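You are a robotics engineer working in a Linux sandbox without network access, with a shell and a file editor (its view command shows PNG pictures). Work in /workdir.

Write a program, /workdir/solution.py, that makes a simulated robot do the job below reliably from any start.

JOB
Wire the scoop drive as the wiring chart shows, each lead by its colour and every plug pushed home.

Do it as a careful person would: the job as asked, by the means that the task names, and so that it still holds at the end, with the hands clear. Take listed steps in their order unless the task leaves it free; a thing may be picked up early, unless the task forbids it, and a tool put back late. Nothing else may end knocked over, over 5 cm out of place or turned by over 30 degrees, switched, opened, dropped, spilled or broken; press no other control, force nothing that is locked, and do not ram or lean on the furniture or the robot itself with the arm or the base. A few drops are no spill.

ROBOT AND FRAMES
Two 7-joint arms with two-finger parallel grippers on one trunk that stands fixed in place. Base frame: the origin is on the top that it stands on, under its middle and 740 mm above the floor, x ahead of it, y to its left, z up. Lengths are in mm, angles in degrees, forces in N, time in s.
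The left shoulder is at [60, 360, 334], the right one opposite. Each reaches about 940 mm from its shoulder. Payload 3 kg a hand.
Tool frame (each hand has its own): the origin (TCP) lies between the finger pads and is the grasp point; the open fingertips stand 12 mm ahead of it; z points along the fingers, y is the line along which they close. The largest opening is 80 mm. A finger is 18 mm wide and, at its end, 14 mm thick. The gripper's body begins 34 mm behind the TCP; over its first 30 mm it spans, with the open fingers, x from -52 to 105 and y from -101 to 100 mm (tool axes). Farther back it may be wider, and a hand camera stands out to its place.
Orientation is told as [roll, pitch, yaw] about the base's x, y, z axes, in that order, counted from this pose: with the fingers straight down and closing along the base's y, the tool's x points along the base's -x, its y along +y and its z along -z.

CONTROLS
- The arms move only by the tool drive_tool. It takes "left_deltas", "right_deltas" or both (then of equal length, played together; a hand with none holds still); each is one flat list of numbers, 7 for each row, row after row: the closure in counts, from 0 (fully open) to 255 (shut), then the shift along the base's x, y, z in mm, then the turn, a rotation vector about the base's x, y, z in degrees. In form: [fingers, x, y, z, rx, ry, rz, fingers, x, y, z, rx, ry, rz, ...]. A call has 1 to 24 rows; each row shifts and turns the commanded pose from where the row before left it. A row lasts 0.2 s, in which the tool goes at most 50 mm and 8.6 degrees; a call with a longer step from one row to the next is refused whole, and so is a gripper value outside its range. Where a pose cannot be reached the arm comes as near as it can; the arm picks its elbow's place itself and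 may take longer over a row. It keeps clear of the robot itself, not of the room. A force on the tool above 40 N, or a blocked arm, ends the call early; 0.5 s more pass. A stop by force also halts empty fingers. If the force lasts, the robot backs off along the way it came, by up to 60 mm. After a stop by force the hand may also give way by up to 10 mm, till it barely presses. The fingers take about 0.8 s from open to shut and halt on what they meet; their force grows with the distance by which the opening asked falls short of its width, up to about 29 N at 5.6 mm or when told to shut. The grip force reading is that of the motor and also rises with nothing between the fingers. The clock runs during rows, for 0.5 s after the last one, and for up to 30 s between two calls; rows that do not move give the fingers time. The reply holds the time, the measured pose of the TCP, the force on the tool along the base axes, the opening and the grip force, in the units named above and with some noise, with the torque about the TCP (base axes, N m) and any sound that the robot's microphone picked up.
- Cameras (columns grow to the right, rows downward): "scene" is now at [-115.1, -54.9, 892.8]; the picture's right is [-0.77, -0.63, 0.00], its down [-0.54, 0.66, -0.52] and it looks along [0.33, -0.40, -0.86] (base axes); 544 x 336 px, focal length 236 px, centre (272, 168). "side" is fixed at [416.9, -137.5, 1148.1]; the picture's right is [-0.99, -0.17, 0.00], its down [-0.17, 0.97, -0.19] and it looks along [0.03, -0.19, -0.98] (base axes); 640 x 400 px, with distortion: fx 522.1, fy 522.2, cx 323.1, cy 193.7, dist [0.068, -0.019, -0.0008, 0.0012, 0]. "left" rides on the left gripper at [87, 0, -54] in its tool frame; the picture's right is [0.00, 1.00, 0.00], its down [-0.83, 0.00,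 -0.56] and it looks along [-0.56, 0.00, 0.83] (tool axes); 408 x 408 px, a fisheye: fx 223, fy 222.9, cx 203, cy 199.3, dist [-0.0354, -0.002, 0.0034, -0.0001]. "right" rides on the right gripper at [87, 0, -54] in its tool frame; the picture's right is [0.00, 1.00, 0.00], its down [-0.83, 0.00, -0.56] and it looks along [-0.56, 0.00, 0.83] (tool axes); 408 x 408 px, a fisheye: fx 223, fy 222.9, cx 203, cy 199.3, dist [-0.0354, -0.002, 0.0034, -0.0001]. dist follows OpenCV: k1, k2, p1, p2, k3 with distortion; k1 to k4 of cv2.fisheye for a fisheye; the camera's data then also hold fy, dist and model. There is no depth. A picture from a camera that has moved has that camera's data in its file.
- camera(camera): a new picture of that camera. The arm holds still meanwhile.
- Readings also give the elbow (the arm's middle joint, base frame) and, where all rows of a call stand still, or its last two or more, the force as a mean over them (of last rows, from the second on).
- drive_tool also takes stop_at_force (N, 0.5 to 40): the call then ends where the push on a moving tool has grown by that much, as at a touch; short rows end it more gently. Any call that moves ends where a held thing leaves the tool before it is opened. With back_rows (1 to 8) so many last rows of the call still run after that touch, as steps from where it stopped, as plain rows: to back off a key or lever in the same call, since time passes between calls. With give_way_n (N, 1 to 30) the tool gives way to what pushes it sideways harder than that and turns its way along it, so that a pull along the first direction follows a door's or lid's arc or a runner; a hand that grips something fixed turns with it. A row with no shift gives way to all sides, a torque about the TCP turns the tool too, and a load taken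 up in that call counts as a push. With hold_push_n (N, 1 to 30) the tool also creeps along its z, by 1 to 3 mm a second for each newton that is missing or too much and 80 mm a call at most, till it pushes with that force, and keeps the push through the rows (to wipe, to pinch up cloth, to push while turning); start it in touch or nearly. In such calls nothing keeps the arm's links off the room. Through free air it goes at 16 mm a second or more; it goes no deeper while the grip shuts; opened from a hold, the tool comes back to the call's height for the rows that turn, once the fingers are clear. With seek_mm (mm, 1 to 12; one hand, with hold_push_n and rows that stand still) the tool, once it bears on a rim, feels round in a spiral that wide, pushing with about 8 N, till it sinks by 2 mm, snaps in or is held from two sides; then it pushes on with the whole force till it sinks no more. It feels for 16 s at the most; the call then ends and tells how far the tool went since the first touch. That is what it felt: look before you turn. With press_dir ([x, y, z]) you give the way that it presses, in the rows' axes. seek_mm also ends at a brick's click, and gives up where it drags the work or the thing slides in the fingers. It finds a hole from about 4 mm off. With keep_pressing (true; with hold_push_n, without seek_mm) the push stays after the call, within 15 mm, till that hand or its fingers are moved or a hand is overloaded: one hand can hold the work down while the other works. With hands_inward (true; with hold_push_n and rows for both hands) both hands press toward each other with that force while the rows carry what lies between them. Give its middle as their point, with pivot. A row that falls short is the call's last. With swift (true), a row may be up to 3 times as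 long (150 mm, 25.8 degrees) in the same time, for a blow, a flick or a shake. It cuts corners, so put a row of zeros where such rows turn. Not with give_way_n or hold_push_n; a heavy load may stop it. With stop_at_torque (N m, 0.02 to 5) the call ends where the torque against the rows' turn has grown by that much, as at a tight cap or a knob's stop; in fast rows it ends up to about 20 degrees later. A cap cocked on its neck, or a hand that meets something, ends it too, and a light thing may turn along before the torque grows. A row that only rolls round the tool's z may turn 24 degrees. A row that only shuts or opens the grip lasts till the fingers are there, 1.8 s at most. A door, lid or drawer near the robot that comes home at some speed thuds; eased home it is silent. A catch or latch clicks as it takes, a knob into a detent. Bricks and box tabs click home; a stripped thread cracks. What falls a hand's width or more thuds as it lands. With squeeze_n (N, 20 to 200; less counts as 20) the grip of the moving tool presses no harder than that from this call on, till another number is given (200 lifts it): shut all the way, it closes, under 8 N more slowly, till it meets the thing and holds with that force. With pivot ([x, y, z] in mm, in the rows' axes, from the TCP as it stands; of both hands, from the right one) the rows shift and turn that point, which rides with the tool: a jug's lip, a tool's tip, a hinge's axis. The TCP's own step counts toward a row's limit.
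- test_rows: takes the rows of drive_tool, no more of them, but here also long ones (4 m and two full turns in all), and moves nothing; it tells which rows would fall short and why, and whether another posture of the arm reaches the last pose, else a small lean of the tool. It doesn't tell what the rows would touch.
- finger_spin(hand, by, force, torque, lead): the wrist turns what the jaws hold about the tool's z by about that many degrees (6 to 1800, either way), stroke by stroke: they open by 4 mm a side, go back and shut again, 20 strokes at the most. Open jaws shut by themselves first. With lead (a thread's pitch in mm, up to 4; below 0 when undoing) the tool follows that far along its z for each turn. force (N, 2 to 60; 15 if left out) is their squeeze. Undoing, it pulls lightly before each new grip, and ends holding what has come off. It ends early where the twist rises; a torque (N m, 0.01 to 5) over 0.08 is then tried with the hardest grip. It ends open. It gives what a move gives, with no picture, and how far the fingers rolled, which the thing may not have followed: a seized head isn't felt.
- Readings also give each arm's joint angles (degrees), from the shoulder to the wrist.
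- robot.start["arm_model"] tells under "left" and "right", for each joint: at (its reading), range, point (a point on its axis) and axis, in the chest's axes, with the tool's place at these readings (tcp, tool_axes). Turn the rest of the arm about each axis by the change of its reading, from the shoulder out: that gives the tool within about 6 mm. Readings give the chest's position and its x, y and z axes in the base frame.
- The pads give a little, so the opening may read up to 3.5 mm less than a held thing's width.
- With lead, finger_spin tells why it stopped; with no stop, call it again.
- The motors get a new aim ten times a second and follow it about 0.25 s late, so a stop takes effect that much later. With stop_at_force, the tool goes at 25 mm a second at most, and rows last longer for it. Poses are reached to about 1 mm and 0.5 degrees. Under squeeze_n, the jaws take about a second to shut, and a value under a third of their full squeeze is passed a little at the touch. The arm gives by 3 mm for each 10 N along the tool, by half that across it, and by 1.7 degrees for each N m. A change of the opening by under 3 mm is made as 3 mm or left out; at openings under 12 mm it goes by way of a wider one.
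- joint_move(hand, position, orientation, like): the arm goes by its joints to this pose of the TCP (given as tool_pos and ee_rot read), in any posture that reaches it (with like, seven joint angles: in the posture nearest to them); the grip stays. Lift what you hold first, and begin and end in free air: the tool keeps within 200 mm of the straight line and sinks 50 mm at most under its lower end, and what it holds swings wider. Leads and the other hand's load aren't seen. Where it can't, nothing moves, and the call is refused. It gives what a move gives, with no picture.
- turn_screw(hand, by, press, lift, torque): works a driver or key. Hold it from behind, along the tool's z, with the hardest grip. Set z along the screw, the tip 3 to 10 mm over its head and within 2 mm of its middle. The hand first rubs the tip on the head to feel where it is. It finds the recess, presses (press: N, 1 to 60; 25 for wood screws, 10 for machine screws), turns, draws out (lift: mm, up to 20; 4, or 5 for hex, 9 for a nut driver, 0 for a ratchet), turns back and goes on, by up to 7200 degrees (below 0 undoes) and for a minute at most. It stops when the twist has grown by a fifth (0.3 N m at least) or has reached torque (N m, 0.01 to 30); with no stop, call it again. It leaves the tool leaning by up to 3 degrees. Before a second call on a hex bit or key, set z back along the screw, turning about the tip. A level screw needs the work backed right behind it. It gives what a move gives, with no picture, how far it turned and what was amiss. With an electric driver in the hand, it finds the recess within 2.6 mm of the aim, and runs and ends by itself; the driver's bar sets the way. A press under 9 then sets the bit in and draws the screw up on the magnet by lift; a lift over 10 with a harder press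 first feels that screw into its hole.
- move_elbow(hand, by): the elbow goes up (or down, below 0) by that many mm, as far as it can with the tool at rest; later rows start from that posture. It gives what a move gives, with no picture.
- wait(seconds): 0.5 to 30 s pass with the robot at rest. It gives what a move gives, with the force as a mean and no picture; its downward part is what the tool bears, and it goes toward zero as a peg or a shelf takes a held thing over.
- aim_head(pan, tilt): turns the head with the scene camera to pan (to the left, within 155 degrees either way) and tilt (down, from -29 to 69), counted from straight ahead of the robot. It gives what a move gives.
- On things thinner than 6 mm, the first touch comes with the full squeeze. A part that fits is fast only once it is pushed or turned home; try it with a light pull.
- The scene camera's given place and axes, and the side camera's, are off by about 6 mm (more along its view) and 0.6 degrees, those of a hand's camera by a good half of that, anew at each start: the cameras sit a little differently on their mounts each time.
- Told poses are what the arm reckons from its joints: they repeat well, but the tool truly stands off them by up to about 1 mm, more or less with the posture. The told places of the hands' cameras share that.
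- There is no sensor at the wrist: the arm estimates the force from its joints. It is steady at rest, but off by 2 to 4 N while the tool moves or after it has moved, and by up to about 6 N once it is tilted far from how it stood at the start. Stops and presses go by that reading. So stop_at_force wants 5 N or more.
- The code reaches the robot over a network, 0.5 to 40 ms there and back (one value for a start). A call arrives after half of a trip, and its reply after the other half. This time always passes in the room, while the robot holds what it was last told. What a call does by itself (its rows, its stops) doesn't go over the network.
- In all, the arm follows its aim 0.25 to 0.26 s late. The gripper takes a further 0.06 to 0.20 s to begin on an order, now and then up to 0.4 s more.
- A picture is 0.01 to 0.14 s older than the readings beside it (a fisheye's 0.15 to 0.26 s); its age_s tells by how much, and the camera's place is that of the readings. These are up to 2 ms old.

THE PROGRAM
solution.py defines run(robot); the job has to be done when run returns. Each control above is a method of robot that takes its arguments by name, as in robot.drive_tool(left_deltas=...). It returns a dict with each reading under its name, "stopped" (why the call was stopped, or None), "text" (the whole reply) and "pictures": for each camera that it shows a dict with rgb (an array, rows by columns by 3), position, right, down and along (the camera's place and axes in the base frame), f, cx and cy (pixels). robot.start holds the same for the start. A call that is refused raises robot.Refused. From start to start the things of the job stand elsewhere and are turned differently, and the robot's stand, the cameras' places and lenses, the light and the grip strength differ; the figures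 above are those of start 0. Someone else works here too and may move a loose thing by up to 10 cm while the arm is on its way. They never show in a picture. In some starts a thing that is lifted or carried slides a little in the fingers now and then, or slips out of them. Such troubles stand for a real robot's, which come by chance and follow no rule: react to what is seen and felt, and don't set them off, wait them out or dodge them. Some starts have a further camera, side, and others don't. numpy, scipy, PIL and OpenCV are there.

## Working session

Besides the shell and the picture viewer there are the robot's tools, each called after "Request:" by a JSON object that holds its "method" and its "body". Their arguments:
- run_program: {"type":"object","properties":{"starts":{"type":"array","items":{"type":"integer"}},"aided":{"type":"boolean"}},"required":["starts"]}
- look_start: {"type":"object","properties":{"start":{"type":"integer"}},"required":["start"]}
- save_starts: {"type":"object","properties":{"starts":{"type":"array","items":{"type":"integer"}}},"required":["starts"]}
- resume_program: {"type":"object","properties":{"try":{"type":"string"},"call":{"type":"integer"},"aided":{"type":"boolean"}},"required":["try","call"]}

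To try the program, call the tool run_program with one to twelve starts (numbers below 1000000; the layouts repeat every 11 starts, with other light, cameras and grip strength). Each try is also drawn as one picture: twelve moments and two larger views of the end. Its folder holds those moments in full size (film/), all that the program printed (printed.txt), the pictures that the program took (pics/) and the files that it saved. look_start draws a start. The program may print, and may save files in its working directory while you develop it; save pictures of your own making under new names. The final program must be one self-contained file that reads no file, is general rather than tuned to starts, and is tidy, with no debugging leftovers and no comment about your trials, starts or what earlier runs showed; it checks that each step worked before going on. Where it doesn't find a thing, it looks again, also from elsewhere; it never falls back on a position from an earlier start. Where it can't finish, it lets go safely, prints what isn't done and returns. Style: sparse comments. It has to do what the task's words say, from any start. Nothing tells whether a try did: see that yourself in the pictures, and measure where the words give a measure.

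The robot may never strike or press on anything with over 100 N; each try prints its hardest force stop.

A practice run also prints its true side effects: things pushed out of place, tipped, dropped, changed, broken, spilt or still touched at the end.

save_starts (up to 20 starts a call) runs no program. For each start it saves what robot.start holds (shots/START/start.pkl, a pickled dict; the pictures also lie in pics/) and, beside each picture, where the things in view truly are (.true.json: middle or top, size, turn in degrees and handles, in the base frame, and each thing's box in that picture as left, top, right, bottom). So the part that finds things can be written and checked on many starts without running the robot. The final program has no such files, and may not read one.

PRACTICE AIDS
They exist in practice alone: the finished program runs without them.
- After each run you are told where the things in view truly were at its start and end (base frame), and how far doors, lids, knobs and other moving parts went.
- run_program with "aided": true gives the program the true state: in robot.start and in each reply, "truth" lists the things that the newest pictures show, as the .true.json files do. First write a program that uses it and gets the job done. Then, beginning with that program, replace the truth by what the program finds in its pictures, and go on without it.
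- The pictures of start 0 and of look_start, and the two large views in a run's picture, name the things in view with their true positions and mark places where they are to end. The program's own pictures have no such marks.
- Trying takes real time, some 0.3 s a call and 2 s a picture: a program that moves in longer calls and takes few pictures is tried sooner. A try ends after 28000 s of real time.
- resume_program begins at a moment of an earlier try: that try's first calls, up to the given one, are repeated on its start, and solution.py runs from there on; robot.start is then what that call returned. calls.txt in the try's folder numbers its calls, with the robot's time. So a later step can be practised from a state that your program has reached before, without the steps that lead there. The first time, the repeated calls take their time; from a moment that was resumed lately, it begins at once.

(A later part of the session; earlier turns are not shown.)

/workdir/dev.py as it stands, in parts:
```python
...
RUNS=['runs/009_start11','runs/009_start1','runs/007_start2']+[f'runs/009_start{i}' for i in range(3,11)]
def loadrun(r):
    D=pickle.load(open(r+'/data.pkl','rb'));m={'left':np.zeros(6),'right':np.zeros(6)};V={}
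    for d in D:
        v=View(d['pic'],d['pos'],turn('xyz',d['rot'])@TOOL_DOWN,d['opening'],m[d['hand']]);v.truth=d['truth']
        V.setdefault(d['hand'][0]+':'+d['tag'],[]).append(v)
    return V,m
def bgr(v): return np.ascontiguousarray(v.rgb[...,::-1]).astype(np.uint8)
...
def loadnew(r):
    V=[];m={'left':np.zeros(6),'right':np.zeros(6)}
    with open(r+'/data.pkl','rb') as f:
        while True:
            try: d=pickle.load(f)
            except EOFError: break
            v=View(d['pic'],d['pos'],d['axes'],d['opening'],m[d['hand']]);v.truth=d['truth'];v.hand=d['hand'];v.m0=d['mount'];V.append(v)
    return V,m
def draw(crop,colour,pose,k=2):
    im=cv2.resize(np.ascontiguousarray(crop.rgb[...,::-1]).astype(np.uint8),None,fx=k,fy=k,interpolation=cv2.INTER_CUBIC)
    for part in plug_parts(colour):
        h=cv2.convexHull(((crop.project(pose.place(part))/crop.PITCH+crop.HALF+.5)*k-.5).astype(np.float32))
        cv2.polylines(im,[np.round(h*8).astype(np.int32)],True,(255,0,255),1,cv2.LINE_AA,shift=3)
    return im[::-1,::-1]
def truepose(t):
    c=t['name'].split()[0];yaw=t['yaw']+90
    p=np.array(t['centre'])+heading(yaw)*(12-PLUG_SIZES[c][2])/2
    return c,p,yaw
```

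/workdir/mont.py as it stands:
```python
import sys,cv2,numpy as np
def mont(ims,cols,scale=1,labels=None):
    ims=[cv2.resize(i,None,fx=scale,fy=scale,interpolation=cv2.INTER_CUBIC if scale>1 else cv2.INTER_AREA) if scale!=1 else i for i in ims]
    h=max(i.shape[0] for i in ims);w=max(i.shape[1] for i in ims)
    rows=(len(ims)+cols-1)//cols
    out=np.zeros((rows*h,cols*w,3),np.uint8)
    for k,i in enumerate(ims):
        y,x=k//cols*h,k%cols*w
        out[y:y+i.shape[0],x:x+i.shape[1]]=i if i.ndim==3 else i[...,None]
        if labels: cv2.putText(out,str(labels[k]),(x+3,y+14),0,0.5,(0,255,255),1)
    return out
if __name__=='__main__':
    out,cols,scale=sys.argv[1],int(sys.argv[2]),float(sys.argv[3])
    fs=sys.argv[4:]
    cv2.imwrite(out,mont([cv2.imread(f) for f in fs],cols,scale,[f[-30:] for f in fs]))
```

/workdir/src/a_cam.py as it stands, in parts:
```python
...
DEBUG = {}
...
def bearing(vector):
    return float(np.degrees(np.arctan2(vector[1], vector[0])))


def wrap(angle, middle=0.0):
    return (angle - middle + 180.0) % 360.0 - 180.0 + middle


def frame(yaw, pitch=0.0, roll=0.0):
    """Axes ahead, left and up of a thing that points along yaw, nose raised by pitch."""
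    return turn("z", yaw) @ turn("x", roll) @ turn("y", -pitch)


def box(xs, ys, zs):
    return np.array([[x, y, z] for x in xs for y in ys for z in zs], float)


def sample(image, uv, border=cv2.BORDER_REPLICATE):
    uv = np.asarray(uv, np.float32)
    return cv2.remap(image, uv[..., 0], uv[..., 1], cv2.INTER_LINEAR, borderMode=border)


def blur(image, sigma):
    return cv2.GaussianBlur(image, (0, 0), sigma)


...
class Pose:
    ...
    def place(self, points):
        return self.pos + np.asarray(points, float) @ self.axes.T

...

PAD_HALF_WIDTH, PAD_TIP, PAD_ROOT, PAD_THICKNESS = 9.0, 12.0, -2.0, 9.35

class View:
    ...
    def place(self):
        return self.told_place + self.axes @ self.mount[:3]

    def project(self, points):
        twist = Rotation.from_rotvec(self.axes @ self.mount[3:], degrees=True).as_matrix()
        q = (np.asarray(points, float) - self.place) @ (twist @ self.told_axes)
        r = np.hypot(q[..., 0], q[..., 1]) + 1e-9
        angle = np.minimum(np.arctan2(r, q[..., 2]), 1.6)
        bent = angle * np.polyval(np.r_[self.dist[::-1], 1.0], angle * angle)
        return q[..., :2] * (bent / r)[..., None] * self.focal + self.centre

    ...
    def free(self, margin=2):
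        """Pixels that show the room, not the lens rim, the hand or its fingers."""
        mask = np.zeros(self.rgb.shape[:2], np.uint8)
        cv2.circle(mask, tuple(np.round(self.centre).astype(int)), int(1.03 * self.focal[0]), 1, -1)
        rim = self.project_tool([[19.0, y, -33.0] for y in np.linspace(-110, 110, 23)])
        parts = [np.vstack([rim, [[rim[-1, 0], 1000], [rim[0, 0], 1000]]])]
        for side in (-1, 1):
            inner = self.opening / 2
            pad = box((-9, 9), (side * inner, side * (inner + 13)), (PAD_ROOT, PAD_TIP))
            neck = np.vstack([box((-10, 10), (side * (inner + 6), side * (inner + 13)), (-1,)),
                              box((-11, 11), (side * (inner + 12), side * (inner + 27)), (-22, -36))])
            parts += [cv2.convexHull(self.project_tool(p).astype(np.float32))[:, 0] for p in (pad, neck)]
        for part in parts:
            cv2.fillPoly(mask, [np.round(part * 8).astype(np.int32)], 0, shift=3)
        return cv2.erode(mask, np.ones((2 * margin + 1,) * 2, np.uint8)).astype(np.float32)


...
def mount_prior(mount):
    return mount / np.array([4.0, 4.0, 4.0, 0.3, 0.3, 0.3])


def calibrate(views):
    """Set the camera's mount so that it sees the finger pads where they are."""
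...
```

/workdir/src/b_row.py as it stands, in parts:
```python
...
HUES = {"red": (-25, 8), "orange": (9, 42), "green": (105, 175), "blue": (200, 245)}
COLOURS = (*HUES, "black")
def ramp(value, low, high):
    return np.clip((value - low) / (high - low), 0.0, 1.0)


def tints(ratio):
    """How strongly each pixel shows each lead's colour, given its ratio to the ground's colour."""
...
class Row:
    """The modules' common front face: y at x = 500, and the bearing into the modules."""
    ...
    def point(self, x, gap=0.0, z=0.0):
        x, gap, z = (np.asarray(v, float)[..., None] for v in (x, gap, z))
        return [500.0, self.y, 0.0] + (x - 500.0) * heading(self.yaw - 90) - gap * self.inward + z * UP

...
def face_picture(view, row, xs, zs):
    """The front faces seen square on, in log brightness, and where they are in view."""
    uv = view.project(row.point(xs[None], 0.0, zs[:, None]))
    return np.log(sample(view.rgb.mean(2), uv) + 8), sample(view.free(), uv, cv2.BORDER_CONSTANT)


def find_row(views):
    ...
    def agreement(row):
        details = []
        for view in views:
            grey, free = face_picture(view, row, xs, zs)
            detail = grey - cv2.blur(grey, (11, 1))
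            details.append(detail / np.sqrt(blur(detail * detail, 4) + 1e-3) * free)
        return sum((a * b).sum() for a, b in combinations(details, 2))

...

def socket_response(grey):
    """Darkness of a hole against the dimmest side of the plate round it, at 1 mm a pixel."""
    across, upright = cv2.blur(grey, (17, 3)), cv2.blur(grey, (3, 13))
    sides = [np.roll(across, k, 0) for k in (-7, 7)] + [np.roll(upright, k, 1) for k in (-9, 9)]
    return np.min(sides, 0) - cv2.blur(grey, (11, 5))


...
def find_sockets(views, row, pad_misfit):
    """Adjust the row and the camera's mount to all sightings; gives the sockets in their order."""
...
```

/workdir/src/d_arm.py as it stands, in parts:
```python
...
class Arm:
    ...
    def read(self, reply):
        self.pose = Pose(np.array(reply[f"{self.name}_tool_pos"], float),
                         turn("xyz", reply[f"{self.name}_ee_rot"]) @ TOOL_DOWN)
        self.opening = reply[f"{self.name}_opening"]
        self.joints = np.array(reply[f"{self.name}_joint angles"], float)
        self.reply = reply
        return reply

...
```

View /workdir/v/a.png

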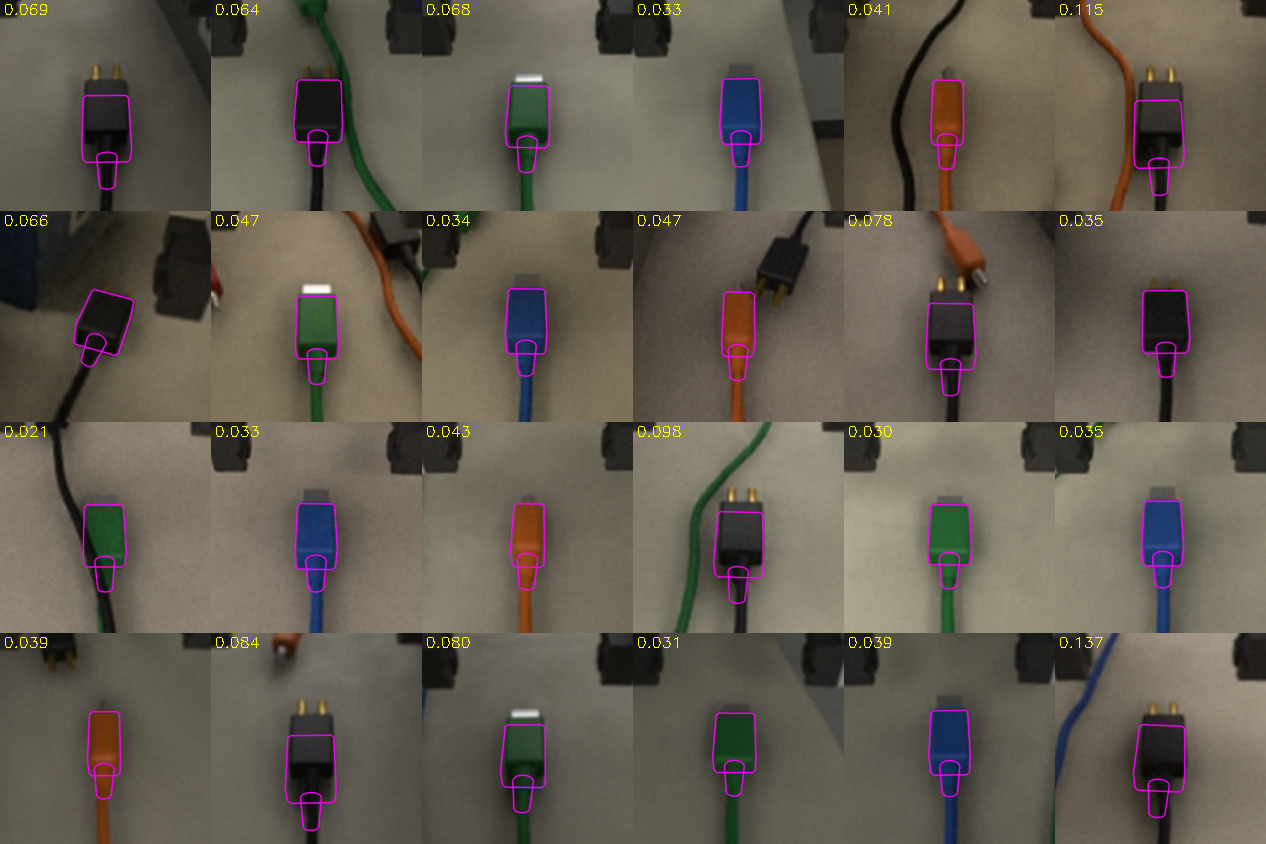

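```bash
cd /workdir && cat > src/c_plug.py <<'E'


# ---------------------------------------------------------------- plugs

# Width and height of a plug's body and the length of its nose.
PLUG_SIZES = {"red": (13, 13, 10), "orange": (13, 13, 10), "green": (17, 11, 9),
              "blue": (16, 14, 13), "black": (19, 12, 12)}
BODY_HALF = 13.0
# Weights of red, green and blue in the contrast of a plug with what is round it.
CONTRASTS = {"red": (0.5, -0.6, -0.5), "orange": (0.7, -0.2, -0.9), "green": (-0.9, 0.7, -0.3),
             "blue": (-0.8, -0.2, 0.6), "black": (-0.5, -0.5, -0.4)}
ON_TABLE = np.array([[1, 0, 0, 0, 0, 0], [0, 1, 0, 0, 0, 0], [0, 0, 0, 0, 0, 2.5]])
IN_FINGERS = np.array([[1, 0, 0, 0, 0, 0], [0, 0, 0.6, 0, 0, 0], [0, 0, 0, 0, 2.5, 0]])


@dataclass
class Plug:
    colour: str
    pose: Pose
    score: float = 0.0

    @property
    def pos(self):
        return self.pose.pos

    @property
    def yaw(self):
        return bearing(self.pose.axes[:, 0])


def lying(colour, pos, yaw):
    return Pose(np.array([pos[0], pos[1], PLUG_SIZES[colour][1] / 2]), frame(yaw))


def outline(view, colour, pose):
    """Points of the body that lie on its outline in the view, and the outward normals there."""
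    half = np.array([BODY_HALF, *np.array(PLUG_SIZES[colour][:2]) / 2])
    corners = np.vstack([box((-1, 1), (-1, 1), (-1, 1)) * (half - 0.9 * (1 - axis)) for axis in np.eye(3)])
    uv = view.project(pose.place(corners))
    order = cv2.convexHull(uv.astype(np.float32), returnPoints=False)[:, 0]
    points, normals = [], []
    for a, b in zip(order, np.roll(order, -1)):
        edge = uv[b] - uv[a]
        length = np.linalg.norm(edge)
        count = int(length * np.linalg.norm(pose.pos - view.place) / view.focal[0] / 1.5)
        for share in (np.arange(count) + 0.5) / max(count, 1):
            points.append(corners[a] + share * (corners[b] - corners[a]))
            normals.append([edge[1] / length, -edge[0] / length])
    return np.array(points), np.array(normals)


def fit_plug(views, colour, pose, freedoms=ON_TABLE, steps=(1.5, 0.6, 0.25)):
    """Move the plug, within the given twists, till its outline shows the most contrast."""
    pictures = [(view, blur(view.rgb, 0.6) + 6.0, view.free(1)) for view in views]
    for step in steps:
        twists = box(*[np.arange(-4, 5) * step] * 3) @ freedoms
        turns = Rotation.from_rotvec(twists[:, 3:], degrees=True).as_matrix()
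        total, count = 0.0, 0.0
        for view, rgb, free in pictures:
            points, normals = outline(view, colour, pose)
            uv = view.project(pose.place(points @ turns.transpose(0, 2, 1) + twists[:, None, :3]))
            reach = normals * max(1.0, step * view.focal[0] / np.linalg.norm(pose.pos - view.place))
            inside, outside = sample(rgb, uv - reach), sample(rgb, uv + reach)
            contrast = (2 * (inside - outside) / (inside + outside)) @ np.array(CONTRASTS[colour])
            seen = sample(free, uv[len(uv) // 2:][:1], cv2.BORDER_CONSTANT)
            total = total + (np.tanh(contrast / 0.45) * seen).sum(1)
            count += seen.sum()
        best = np.argmax(total)
        pose = pose @ Pose(twists[best, :3], turns[best])
    return Plug(colour, pose, total[best] / max(count, 25.0))
E
python - <<'E'
s=open('/workdir/dev.py').read()
i=s.index('def draw(');j=s.index('def truepose')
s=s[:i]+'''def draw(v,plug,k=3,half=35):
    c=v.project(plug.pos).round().astype(int)
    im=cv2.resize(cv2.getRectSubPix(bgr(v),(2*half+1,)*2,tuple(map(float,c))),None,fx=k,fy=k,interpolation=cv2.INTER_CUBIC)
    for p in v.project(plug.pose.place(np.vstack([outline(v,plug.colour,plug.pose)[0],[[16,0,0],[19,0,0]]]))):
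        cv2.circle(im,tuple(np.round(((p-c+half+.5)*k-.5)*8).astype(int)),6,(255,0,255),-1,cv2.LINE_AA,3)
    return np.ascontiguousarray(im[::-1,::-1])
'''+s[j:]
open('/workdir/dev.py','w').write(s)
E
sed -i 's/9.0, 12.0, -2.0, 9.35/8.75, 9.8, -3.0, 9.35/' src/a_cam.py
sed -i 's/(side \* inner, side \* (inner + 13)), (PAD_ROOT, PAD_TIP))/(side * inner, side * (inner + 13)), (PAD_ROOT - 2, PAD_TIP))/' src/a_cam.py
cat > t.py <<'E'
from dev import *
import time,collections
ims=[];lab=[];E=collections.defaultdict(list);M=[]
for r in RUNS:
    V,m=loadrun(r)
    calibrate(V['r:c80']+V['r:c20']);calibrate(V['l:c80']+V['l:c20']);M+=list(m.values())
    for k in V:
        if k.startswith('r:p '):
          for v in V[k]:
            t=min([t for t in v.truth if t['name']==k[4:]],key=lambda t:np.linalg.norm(np.array(t['centre'])-v.tcp))
            c,p,yaw=truepose(t);t0=time.time()
            g=fit_plug([v],c,lying(c,p+[3,-3,0],yaw+7))
            e=frame(yaw).T@(g.pos-p);e[2]=wrap(g.yaw-yaw)
            E[c].append(e);E['run'+r[-2:]].append(e)
            ims.append(draw(v,g));lab.append('%.2f'%g.score)
        if k[:3]=='r:s':
          v=V[k][0]
          for t in v.truth:
            if 'plug' not in t['name']: continue
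            c,p,yaw=truepose(t)
            if np.linalg.norm(p-v.place)>340: continue
            g=fit_plug([v],c,lying(c,p+[3,-3,0],yaw+7))
            e=frame(yaw).T@(g.pos-p);e[2]=wrap(g.yaw-yaw)
            E['S'+c].append(np.r_[e,g.score,(g.pos-p)[:2]])
print(time.time()-t0,np.mean(M,0))
for k,e in sorted(E.items()): print(k,len(e),np.mean(e,0),np.std(e,0))
cv2.imwrite('v/a.png',mont(ims[:18],6,1,lab))
E
python t.py
```

```text
0.08364319801330566 [-0.23 -0.02  0.7   0.04  0.01 -0.03]
Sblack 15 [-0.75  0.34  0.    0.81  1.56 -0.61] [2.17 0.91 1.15 0.03 1.66 0.82]
Sblue 22 [-0.33 -0.28  0.21  0.73  0.36 -0.57] [1.67 1.09 1.   0.05 1.68 0.95]
Sgreen 18 [-1.28  0.14  0.1   0.68  1.51 -0.39] [1.88 0.88 1.7  0.05 1.68 0.84]
Sorange 6 [-0.32 -0.55  0.81  0.67 -0.36 -0.4 ] [2.32 0.47 1.45 0.03 2.23 0.88]
Sred 9 [-1.42 -0.91  0.24  0.71 -1.36 -0.67] [1.7  0.9  2.49 0.03 1.77 1.05]
black 17 [-0.99 -0.59  0.86] [0.93 1.07 2.55]
blue 11 [-1.05 -0.24 -0.11] [1.13 0.72 0.5 ]
green 14 [-1.32 -0.11  0.02] [0.9  0.67 0.49]
orange 8 [-1.13 -0.16 -0.36] [1.18 0.63 0.75]
run10 4 [-0.56 -0.39  0.28] [0.58 0.39 0.1 ]
run11 4 [-0.6  -1.41  2.16] [0.46 1.28 4.97]
runt1 5 [-1.2  -0.09 -0.02] [1.04 0.49 0.61]
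runt2 5 [-1.15 -0.4  -0.05] [1.09 0.79 1.08]
runt3 4 [-0.6  -0.62 -0.28] [0.31 0.42 0.43]
runt4 5 [-0.27  0.74  0.15] [1.29 0.73 0.23]
runt5 4 [-0.94 -0.67 -0.09] [0.56 0.45 0.83]
runt6 4 [-0.97 -0.54 -0.12] [1.22 0.41 0.27]
runt7 6 [-2.02 -0.05  0.06] [0.8  0.63 0.49]
runt8 4 [-2.09  0.12  0.59] [0.43 1.04 0.53]
runt9 5 [-1.53 -0.48 -0.03] [0.47 0.37 0.4 ]
```

View /workdir/v/a.png

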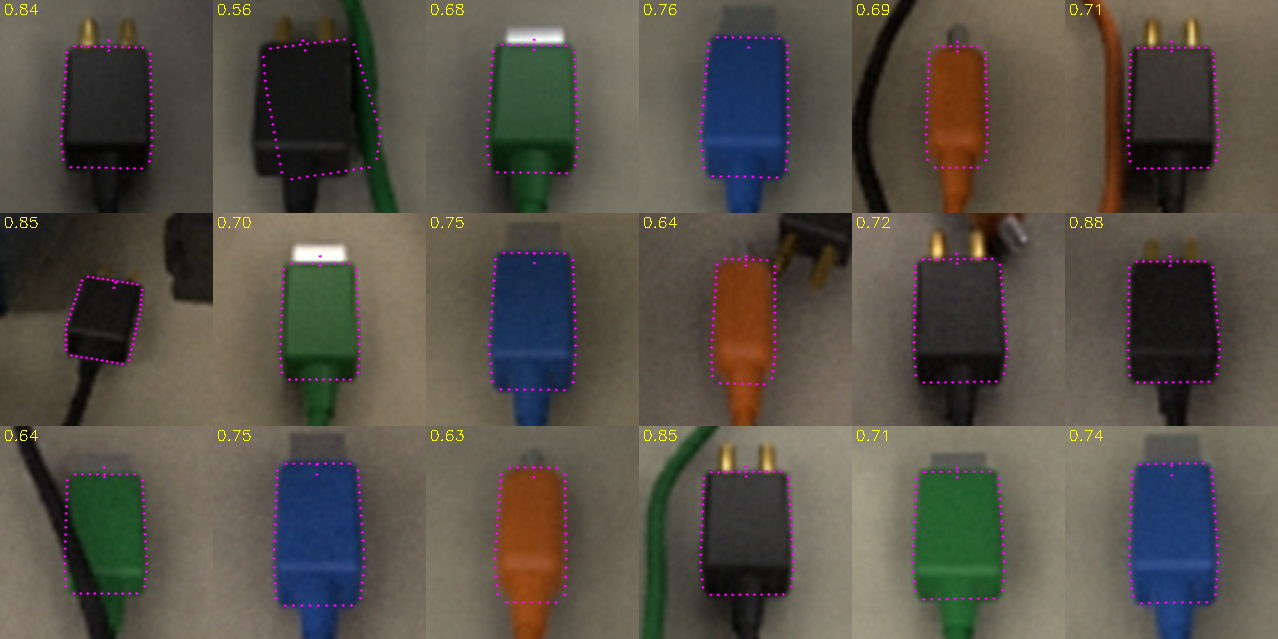

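```bash
cd /workdir && cat > t.py <<'E'
from dev import *
ims=[]
for s in (0,4,7,8):
    V,m=loadnew(f'runs/010_start{s}')
    f=calibrate(V[8:10]);row=Row(-150.)
    xs, zs = np.arange(40.0, 980.0), np.arange(70.,-5,-1)
    if s in(7,8):
      for v in V[3:7]:
        g,fr=face_picture(v,row,xs,zs);ims.append((np.exp(g)*1.5*(.4+.6*fr)).clip(0,255).astype(np.uint8))
    r=find_sockets(V[:7],row,f);print(s,row,None if r is None else r[:,[0,2]].T)
    xs, heights = np.arange(200.0, 820.0), np.arange(230.0, 120.0, -1.0);zs=heights[:,None]+0*xs
    chart = sample(V[7].rgb, V[7].project(row.point(xs[None], -100.0 - 0.25 * zs, zs)))
    paper = cv2.morphologyEx(blur(chart, 1.0), cv2.MORPH_CLOSE, np.ones((1, 15)))
    t=tints(chart/paper);vis=np.dstack([t['blue']+t['black'],t['green']+t['black']+.5*t['orange'],t['red']+t['orange']+t['black']]).clip(0,1)*255
    ims.append(np.hstack([chart[...,::-1],vis]).astype(np.uint8))
W=max(i.shape[1] for i in ims)
cv2.imwrite('v/a.png',np.vstack([np.pad(i if i.ndim==3 else np.dstack([i]*3),((0,2),(0,W-i.shape[1]),(0,0))) for i in ims]))
E
python t.py
```

```text
0 Row(y=-150.0, yaw=90.0) None
4 Row(y=-150.0, yaw=90.0) None
7 Row(y=-150.0, yaw=90.0) None
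8 Row(y=-150.0, yaw=90.0) None
```

View /workdir/v/a.png

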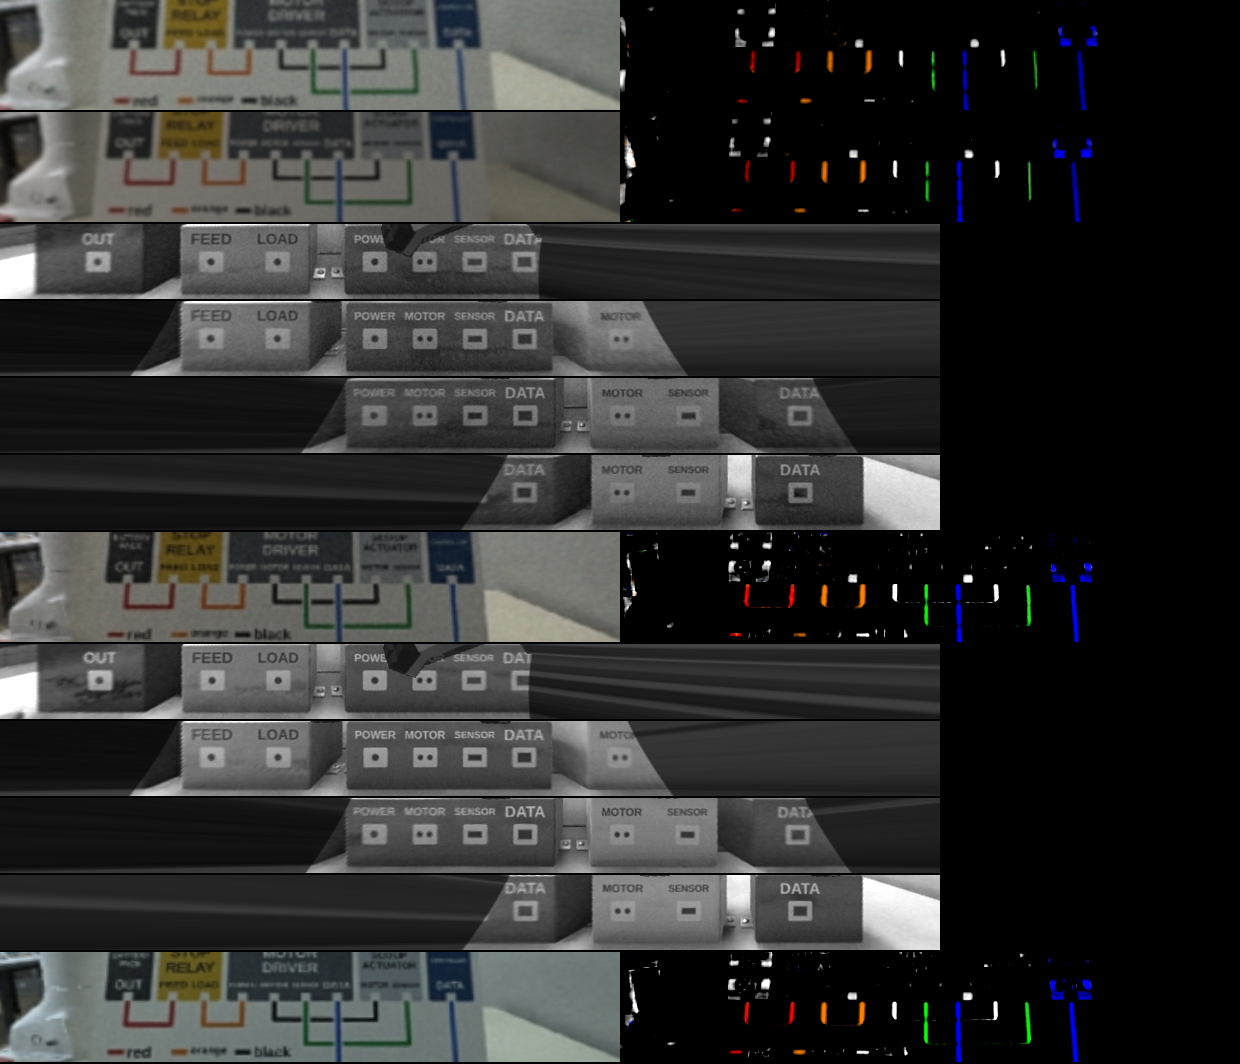

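```bash
cd /workdir && cat > t.py <<'E'
from dev import *
ims=[]
for s in (7,8,0):
    V,m=loadnew(f'runs/010_start{s}')
    f=calibrate(V[8:10]);row=Row(-150.)
    xs, zs = np.arange(400.0, 600.0,1/6), np.arange(50.,-4,-1/6)
    g,fr=face_picture(V[4],row,xs,zs);im=(np.exp(g)*2).clip(0,255).astype(np.uint8)
    for x in range(400,600,10): im[-12:,(x-400)*6]=255
    for z in range(0,50,10): im[(50-z)*6,:12]=255;im[(50-z)*6,-12:]=255
    ims.append(im)
cv2.imwrite('v/a.png',np.vstack(ims))
E
python t.py
```

```text
(no output)
```

View /workdir/v/a.png

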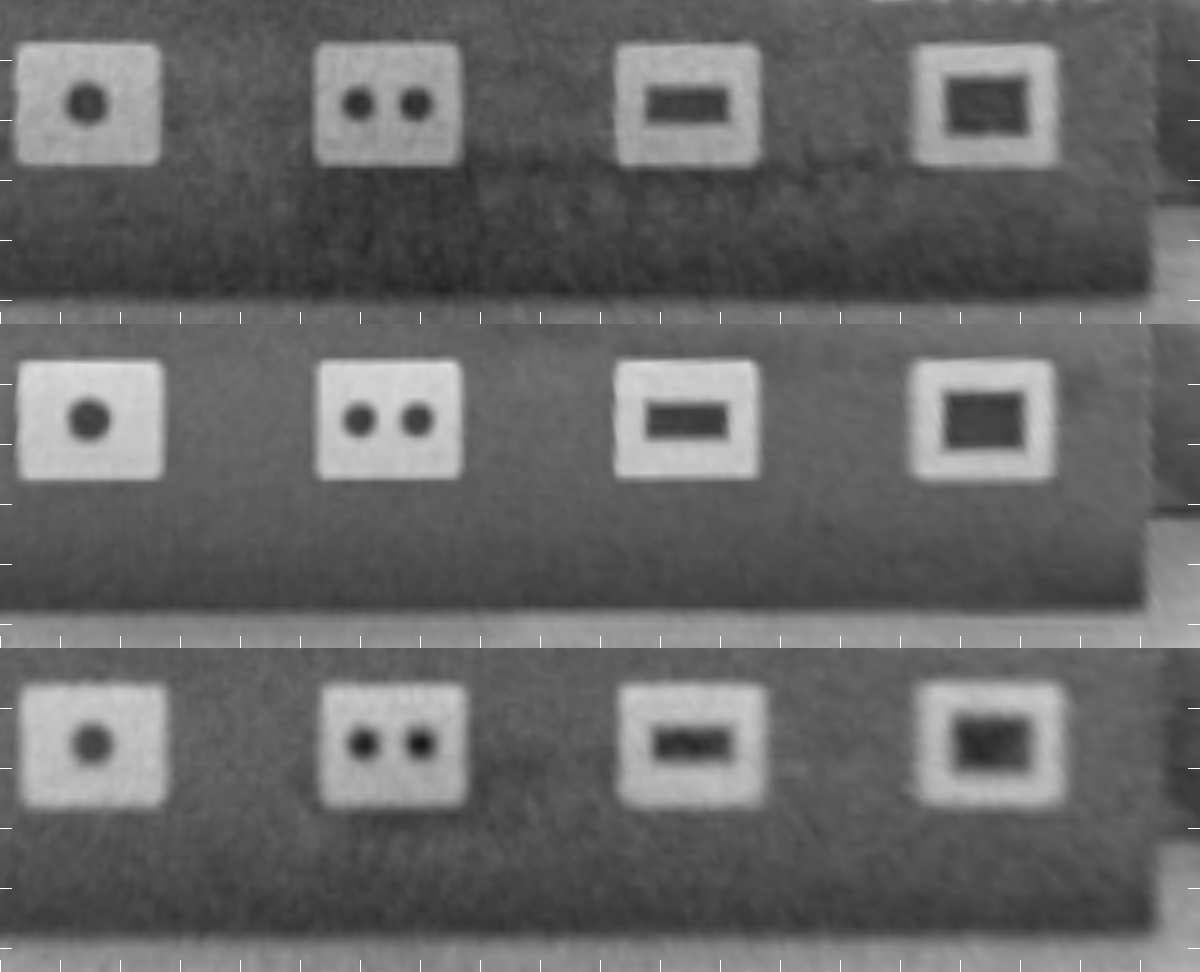

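```bash
cd /workdir && python - <<'E'
s=open('src/b_row.py').read()
i=s.index('def socket_response')
s=s[:i]+'''def socket_match(view, row, xs, zs):
    """Likeness of each spot of the faces to a plate with a round, twin, flat or square hole."""
    pitch = xs[1] - xs[0]
    x, z = np.abs(np.meshgrid(np.arange(-10, 10.1, pitch), np.arange(-8, 8.1, pitch)))
    holes = (3.5 - np.hypot(x, z), 2.8 - np.hypot(x - 4.7, z),
             np.minimum(6.8 - x, 3.0 - z), np.minimum(6.8 - x, 4.9 - z))
    grey, free = face_picture(view, row, xs, zs)
    match = np.max([cv2.matchTemplate(grey, expit(-hole / 0.6).astype(np.float32), cv2.TM_CCOEFF_NORMED)
                    for hole in holes], 0)
    return np.pad(match, [(n // 2, n // 2) for n in x.shape]), cv2.erode(free, np.ones(x.shape))


def socket_pixel(view, row, x, z):
    """Where the view shows the socket that is expected near (x, z), or None."""
    steps = np.arange(-18.0, 18.1, 0.25)
    match, free = socket_match(view, row, x + steps, z + steps)
    i, j = np.unravel_index(np.argmax(match), match.shape)
    if match[i, j] < 0.75 or free[i, j] < 0.9:
        return None
    return view.project(row.point(x + steps[j], 0.0, z + steps[i]))


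def find_sockets(views, row, pad_misfit):
    """Adjust the row and the camera's mount to all sightings; gives the sockets in their order."""
    xs, zs = np.arange(40.0, 980.0), np.arange(8.0, 58.0)
    total, count = 0.0, 0.0
    for view in views:
        match, free = socket_match(view, row, xs, zs)
        weight = free * ramp(np.linalg.norm(row.point(xs) - view.place, axis=1), 400, 180) ** 2
        total = total + weight * ndimage.maximum_filter(match, 5).clip(0) ** 2
        count = count + weight
    response = blur(total / (count + 0.01), 1.0)
    line = int(np.argmax((response ** 2).sum(1)))
    along = response[line]
    peaks = np.flatnonzero(along == ndimage.maximum_filter1d(along, 61))
    peaks = np.sort(peaks[np.argsort(-along[peaks])[:2 * len(COLOURS)]])
    DEBUG.update(along=along, peaks=peaks)
    if len(peaks) < 2 * len(COLOURS) or along[peaks].min() < 0.4:
        return None
    mount = views[0].mount
    state = np.r_[mount, row.y, row.yaw, zs[line], xs[peaks]]

    def sockets(guess):
        mount[:], row.y, row.yaw = guess[:6], guess[6], guess[7]
        return row.point(guess[9:], 0.0, guess[8])

    def misfit(guess):
        places = sockets(guess)
        errors = [view.project(places[k]) - uv for view, k, uv in sightings]
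        return np.r_[np.ravel(errors) / 0.6, pad_misfit() / 0.6, mount_prior(mount)]

    for _ in range(2):
        sightings = [(view, k, socket_pixel(view, row, x, state[8])) for view in views
                     for k, x in enumerate(state[9:]) if np.linalg.norm(row.point(x) - view.place) < 360]
        sightings = [s for s in sightings if s[2] is not None]
        if len({k for _, k, _ in sightings}) < len(peaks):
            return None
        state = least_squares(misfit, state, loss="soft_l1").x
        places = sockets(state)
    DEBUG.update(err=misfit(state)[:2 * len(sightings)] * 0.6)
    return places


def ink_colour(absorbed):
    """The lead colour of a printed line, from the shares of red, green and blue that it takes."""
    ratio = 1 - 0.7 * absorbed / absorbed.max()
    hue, saturation, _ = cv2.cvtColor(ratio.astype(np.float32)[None, None], cv2.COLOR_RGB2HSV)[0, 0]
    if saturation < 0.24:
        return "black"
    return min(HUES, key=lambda name: max(HUES[name][0] - wrap(hue, 120.0), wrap(hue, 120.0) - HUES[name][1]))


def read_chart(view, row):
    """Each colour's two terminals, counted from the left, read along the row of stems."""
    xs, heights = np.arange(200.0, 820.0), np.arange(290.0, 90.0, -1.0)
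    terminals = 2 * len(COLOURS)
    readings = Counter()
    for skew in (0.0, 0.02, -0.02):
        zs = heights[:, None] + skew * (xs - 500.0)
        chart = cv2.blur(sample(view.rgb, view.project(row.point(xs[None], -100.0 - 0.25 * zs, zs))), (3, 3))
        paper = cv2.morphologyEx(chart, cv2.MORPH_CLOSE, np.ones((1, 21)))
        for line in 1 - chart / (paper + 1e-3):
            spans = [s for s, in ndimage.find_objects(ndimage.label(line.max(1) > 0.25)[0])]
            spans = [s for s in spans if 3 <= s.stop - s.start <= 14]
            for first in range(len(spans) - terminals + 1):
                stems = spans[first:first + terminals]
                spacing = np.diff([s.start + s.stop for s in stems])
                if spacing.max() < 2.2 * spacing.min():
                    order = tuple(ink_colour(line[max(s.start - 3, 0):s.stop + 3].sum(0)) for s in stems)
                    readings[order] += all(order.count(name) == 2 for name in COLOURS)
    DEBUG.update(votes=+readings, n=len(readings))
    for order, votes in readings.most_common(1):
        if votes >= 6:
            return {name: [k for k in range(terminals) if order[k] == name] for name in COLOURS}
    return None
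'''
open('src/b_row.py','w').write(s)
E
cat > t.py <<'E'
from dev import *
import time
sets=[]
for r in RUNS:
    V,m=loadrun(r);sets.append((r,V['r:s0']+V['r:s1']+V['r:s2'],V['r:k0']+V['r:k1']+V['r:k2'],V['r:chart'][0],V['r:c80']+V['r:c20']))
for s in (0,4,7,8):
    V,m=loadnew(f'runs/010_start{s}');sets.append((s,V[:3],V[3:7],V[7],V[8:10]))
for r,S,K,C,P in sets:
    f=calibrate(P);t=time.time();m0=P[0].mount.copy()
    row=Row(-202. if 'start2' in str(r) else -148.,89.)
    s=find_sockets(S+K,row,f)
    a=DEBUG['along'];p=DEBUG['peaks'];b=a.copy()
    for k in p:b[max(k-25,0):k+25]=0
    print(r,'%.1f %.2f'%(row.y,row.yaw),'%.1fs'%(time.time()-t),P[0].mount[:3]-m0[:3],P[0].mount[3:],'min %.2f next %.2f'%(a[p].min(),b.max()),read_chart(C,row) is not None,list(DEBUG['votes'].values()),DEBUG['n'])
    if s is not None: print('     %.1f'%s[0,2],s[:,0].round(1),len(DEBUG['err'])//2,'%.2f'%DEBUG['err'].std())
E
python t.py
```

```text
runs/009_start11 -148.0 89.00 0.2s [0. 0. 0.] [ 0.75 -0.01  0.13] min 0.24 next 0.19 True [39] 2
runs/009_start1 -149.8 90.04 2.5s [ 0.05 -0.6   0.08] [ 0.01 -0.05 -0.03] min 0.41 next 0.35 True [39] 21
     33.5 [190.9 302.8 369.  465.8 516.2 566.  616.3 713.3 779.5 891.8] 17 0.11
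runs/007_start2 -202.0 89.00 0.2s [0. 0. 0.] [ 0.09  0.02 -0.04] min 0.28 next 0.21 True [39] 6
runs/009_start3 -150.3 90.06 2.4s [-0.   -1.18 -0.03] [-0.28  0.05  0.21] min 0.50 next 0.32 True [41] 5
     34.3 [ 93.2 253.2 319.1 416.2 465.9 516.1 566.1 662.9 728.9 840.9] 16 0.48
runs/009_start4 -150.9 90.05 2.4s [-0.09  0.05 -0.16] [ 0.05  0.1  -0.15] min 0.54 next 0.49 True [38] 2
     34.3 [141.8 252.9 318.8 415.7 465.6 515.8 565.7 663.  729.2 841.6] 18 0.22
runs/009_start5 -148.0 89.00 0.2s [0. 0. 0.] [-0.04  0.02  0.07] min 0.26 next 0.21 True [38] 2
runs/009_start6 -148.0 89.00 0.2s [0. 0. 0.] [-0.34 -0.   -0.28] min 0.32 next 0.19 True [38] 11
runs/009_start7 -151.0 90.01 2.9s [0.07 0.48 0.06] [-0.02 -0.05  0.17] min 0.55 next 0.33 True [38] 10
     33.9 [141.4 252.7 318.4 415.5 465.3 514.8 564.8 661.7 727.7 838.6] 16 0.24
runs/009_start8 -149.7 90.09 2.7s [-0.03 -0.1  -0.04] [ 0.16  0.03 -0.25] min 0.56 next 0.34 True [42] 6
     33.8 [140.5 252.3 318.4 415.3 465.4 515.3 565.2 662.1 728.2 840.4] 16 0.08
runs/009_start9 -150.2 90.03 2.8s [-0.02  0.34 -0.04] [-0.13  0.01 -0.16] min 0.55 next 0.36 True [42] 3
     33.8 [140.7 252.5 318.2 415.  465.2 515.  565.1 661.9 728.  839.6] 16 0.11
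runs/009_start10 -148.0 89.00 0.2s [0. 0. 0.] [ 0.08  0.03 -0.11] min 0.29 next 0.29 True [39] 2
0 -149.6 90.09 3.3s [-0.03 -0.17 -0.04] [ 0.15 -0.   -0.19] min 0.60 next 0.47 True [38] 3
     33.7 [140.9 252.2 318.2 415.1 465.2 515.2 565.3 662.5 728.6 841. ] 24 0.09
4 -150.5 89.87 3.3s [-0.02  0.37 -0.05] [-0.    0.01 -0.05] min 0.75 next 0.41 True [39] 2
     33.9 [140.8 252.6 318.6 415.8 465.8 515.9 565.9 662.9 728.9 840.7] 25 0.19
7 -150.2 90.03 3.0s [0.07 0.21 0.08] [-0.03 -0.03  0.07] min 0.68 next 0.17 True [39] 6
     32.7 [138.7 251.1 317.5 414.5 464.7 514.7 564.8 662.  728.1 840.3] 25 0.14
8 -149.6 90.15 3.2s [0.04 0.33 0.07] [ 0.17 -0.02 -0.28] min 0.64 next 0.27 True [42] 5
     33.8 [141.2 252.2 318.2 414.9 464.9 514.7 564.9 662.  728.2 840.6] 23 0.17
```

```bash
cd /workdir && python - <<'E'
s=open('src/b_row.py').read()
i=s.index('    x, z = np.abs(np.meshgrid');j=s.index('    return np.pad(match')
s=s[:i]+'''    x, z = np.abs(np.meshgrid(np.arange(-15, 15.1, pitch), np.arange(-12, 12.1, pitch)))
    holes = (3.5 - np.hypot(x, z), 2.8 - np.hypot(x - 4.7, z),
             np.minimum(6.8 - x, 3.0 - z), np.minimum(6.8 - x, 4.9 - z))
    casing = expit(np.maximum(x - 12.0, z - 10.0) / 0.7)
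    templates = [-(expit(hole / 0.7) + shade * casing) for hole in holes for shade in (0.05, 0.4, 0.9)]
    grey, free = face_picture(view, row, xs, zs)
    match = np.max([cv2.matchTemplate(grey, t.astype(np.float32), cv2.TM_CCOEFF_NORMED) for t in templates], 0)
'''+s[j:]
s=s.replace('steps = np.arange(-18.0, 18.1, 0.25)','steps = np.arange(-22.0, 22.1, 1 / 3)')
s=s.replace('''    """The front faces seen square on, in log brightness, and where they are in view."""''','''    """The front faces seen square on, and where they are in view."""''')
s=s.replace('return np.log(sample(view.rgb.mean(2), uv) + 8), sample','return sample(view.rgb.mean(2), uv), sample')
s=s.replace('''            detail = grey - cv2.blur(grey, (11, 1))''','''            detail = np.log((grey + 8) / (cv2.blur(grey, (11, 1)) + 8))''')
s=s.replace('np.arange(8.0, 58.0)','np.arange(4.0, 62.0)')
open('src/b_row.py','w').write(s)
E
python t.py
```

```text
runs/009_start11 -148.0 89.00 0.3s [0. 0. 0.] [ 0.75 -0.01  0.13] min 0.21 next 0.16 True [39] 2
runs/009_start1 -149.5 90.01 3.2s [ 0.07 -0.6   0.1 ] [-0.   -0.07 -0.02] min 0.49 next 0.16 True [39] 23
     33.6 [190.9 302.8 368.9 466.  516.2 566.1 616.3 713.4 779.2 891.9] 17 0.12
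runs/007_start2 -202.0 89.00 0.3s [0. 0. 0.] [ 0.09  0.02 -0.04] min 0.33 next 0.18 True [39] 6
runs/009_start3 -150.0 90.14 2.7s [ 0.07 -1.11  0.08] [-0.24 -0.02  0.23] min 0.45 next 0.42 True [41] 8
     34.4 [142.7 253.6 319.3 416.2 466.  516.3 566.2 663.1 728.7 841.2] 15 0.18
runs/009_start4 -150.7 89.99 3.0s [-0.06  0.09 -0.12] [ 0.07  0.07 -0.13] min 0.52 next 0.39 True [38] 2
     34.5 [141.7 252.9 318.8 415.6 465.8 515.8 565.8 662.9 729.  841.3] 16 0.22
runs/009_start5 -148.0 89.00 0.2s [0. 0. 0.] [-0.04  0.02  0.07] min 0.29 next 0.21 True [38] 2
runs/009_start6 -150.0 89.98 3.2s [0.08 0.01 0.12] [-0.32 -0.09 -0.29] min 0.46 next 0.19 True [38] 14
     34.0 [140.3 251.9 318.4 416.  465.9 515.5 565.5 662.2 727.9 839.8] 15 0.20
runs/009_start7 -150.8 89.97 3.0s [0.08 0.5  0.09] [-0.02 -0.07  0.17] min 0.57 next 0.17 True [38] 12
     34.2 [141.  252.7 318.3 415.4 465.2 514.9 564.8 661.8 727.5 838.8] 16 0.23
runs/009_start8 -149.4 90.03 2.9s [-0.05 -0.07 -0.07] [ 0.18  0.06 -0.24] min 0.52 next 0.31 True [43] 5
     33.9 [139.9 252.2 318.  415.4 465.4 515.5 565.2 662.2 728.4 840.2] 15 0.09
runs/009_start9 -150.0 90.00 3.4s [-0.04  0.3  -0.06] [-0.15  0.03 -0.17] min 0.58 next 0.19 True [41] 4
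     33.9 [140.3 252.2 318.1 415.1 465.1 515.  565.  661.9 728.  839.6] 16 0.13
runs/009_start10 -149.4 90.05 3.1s [0.03 0.19 0.02] [0.09 0.01 0.01] min 0.42 next 0.16 True [43] 5
     33.8 [138.5 251.2 317.3 414.8 464.9 514.9 564.8 661.8 727.8 839.3] 16 0.10
0 -149.4 90.06 4.3s [-0.01 -0.17 -0.02] [ 0.15 -0.02 -0.18] min 0.64 next 0.31 True [38] 3
     33.9 [140.8 252.1 318.2 415.3 465.3 515.5 565.4 662.5 728.5 840.9] 23 0.10
4 -150.3 89.84 3.8s [-0.02  0.38 -0.06] [-0.01  0.01 -0.04] min 0.74 next 0.36 True [40] 2
     34.0 [140.7 252.5 318.6 416.  465.9 516.  565.9 662.9 729.  840.7] 24 0.24
7 -150.0 90.01 3.6s [0.06 0.21 0.07] [-0.03 -0.03  0.07] min 0.67 next 0.16 True [38] 5
     32.9 [138.5 251.1 317.4 414.6 464.6 515.  564.7 661.9 728.3 840.2] 22 0.13
8 -149.4 90.06 3.8s [-0.03  0.38 -0.03] [ 0.19  0.05 -0.26] min 0.63 next 0.27 True [42] 5
     33.8 [139.9 251.9 317.9 415.1 464.9 514.8 564.9 662.1 728.3 840.4] 22 0.15
```

```bash
cd /workdir && python - <<'E'
s=open('src/b_row.py').read()
i=s.index('    total, count = 0.0, 0.0\n    for view in views:\n        match');j=s.index('    line = int(np.argmax((response')
s=s[:i]+'''    matches = []
    for view in views:
        match, free = socket_match(view, row, xs, zs)
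        matches.append(ndimage.maximum_filter(match * free * (np.linalg.norm(row.point(xs) - view.place, axis=1) < 360), 5))
    response = blur(np.max(matches, 0).clip(0) ** 2, 1.0)
'''+s[j:]
open('src/b_row.py','w').write(s)
E
python t.py | grep min | cut -c1-140
```

```text
runs/009_start11 -148.0 89.00 0.3s [0. 0. 0.] [ 0.75 -0.01  0.13] min 0.30 next 0.25 True [39] 2
runs/009_start1 -149.5 90.01 3.5s [ 0.07 -0.6   0.1 ] [-0.   -0.07 -0.02] min 0.51 next 0.29 True [39] 23
runs/007_start2 -202.0 89.00 0.3s [0. 0. 0.] [ 0.09  0.02 -0.04] min 0.23 next 0.24 True [39] 6
runs/009_start3 -148.0 89.00 1.8s [0. 0. 0.] [0.12 0.04 0.7 ] min 0.49 next 0.49 True [41] 9
runs/009_start4 -150.7 89.99 3.5s [-0.06  0.09 -0.12] [ 0.07  0.07 -0.13] min 0.53 next 0.25 True [38] 2
runs/009_start5 -148.0 89.00 0.3s [0. 0. 0.] [-0.04  0.02  0.07] min 0.32 next 0.25 True [38] 2
runs/009_start6 -150.0 89.98 3.5s [0.08 0.01 0.12] [-0.32 -0.09 -0.29] min 0.50 next 0.24 True [38] 14
runs/009_start7 -150.8 89.97 3.1s [0.08 0.5  0.09] [-0.02 -0.07  0.17] min 0.44 next 0.23 True [38] 12
runs/009_start8 -149.4 90.03 3.5s [-0.05 -0.07 -0.07] [ 0.18  0.06 -0.24] min 0.53 next 0.37 True [43] 5
runs/009_start9 -150.0 90.00 3.4s [-0.04  0.3  -0.06] [-0.15  0.03 -0.17] min 0.64 next 0.24 True [41] 4
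runs/009_start10 -149.4 90.05 3.2s [0.03 0.19 0.02] [0.09 0.01 0.01] min 0.46 next 0.21 True [43] 5
0 -149.4 90.06 4.3s [-0.01 -0.17 -0.02] [ 0.15 -0.02 -0.18] min 0.68 next 0.33 True [38] 3
4 -150.3 89.84 3.9s [-0.02  0.38 -0.06] [-0.01  0.01 -0.04] min 0.76 next 0.46 True [40] 2
7 -150.0 90.01 4.1s [0.06 0.21 0.07] [-0.03 -0.03  0.07] min 0.72 next 0.24 True [38] 5
8 -149.4 90.06 4.7s [-0.03  0.38 -0.03] [ 0.19  0.05 -0.26] min 0.77 next 0.31 True [42] 5
```

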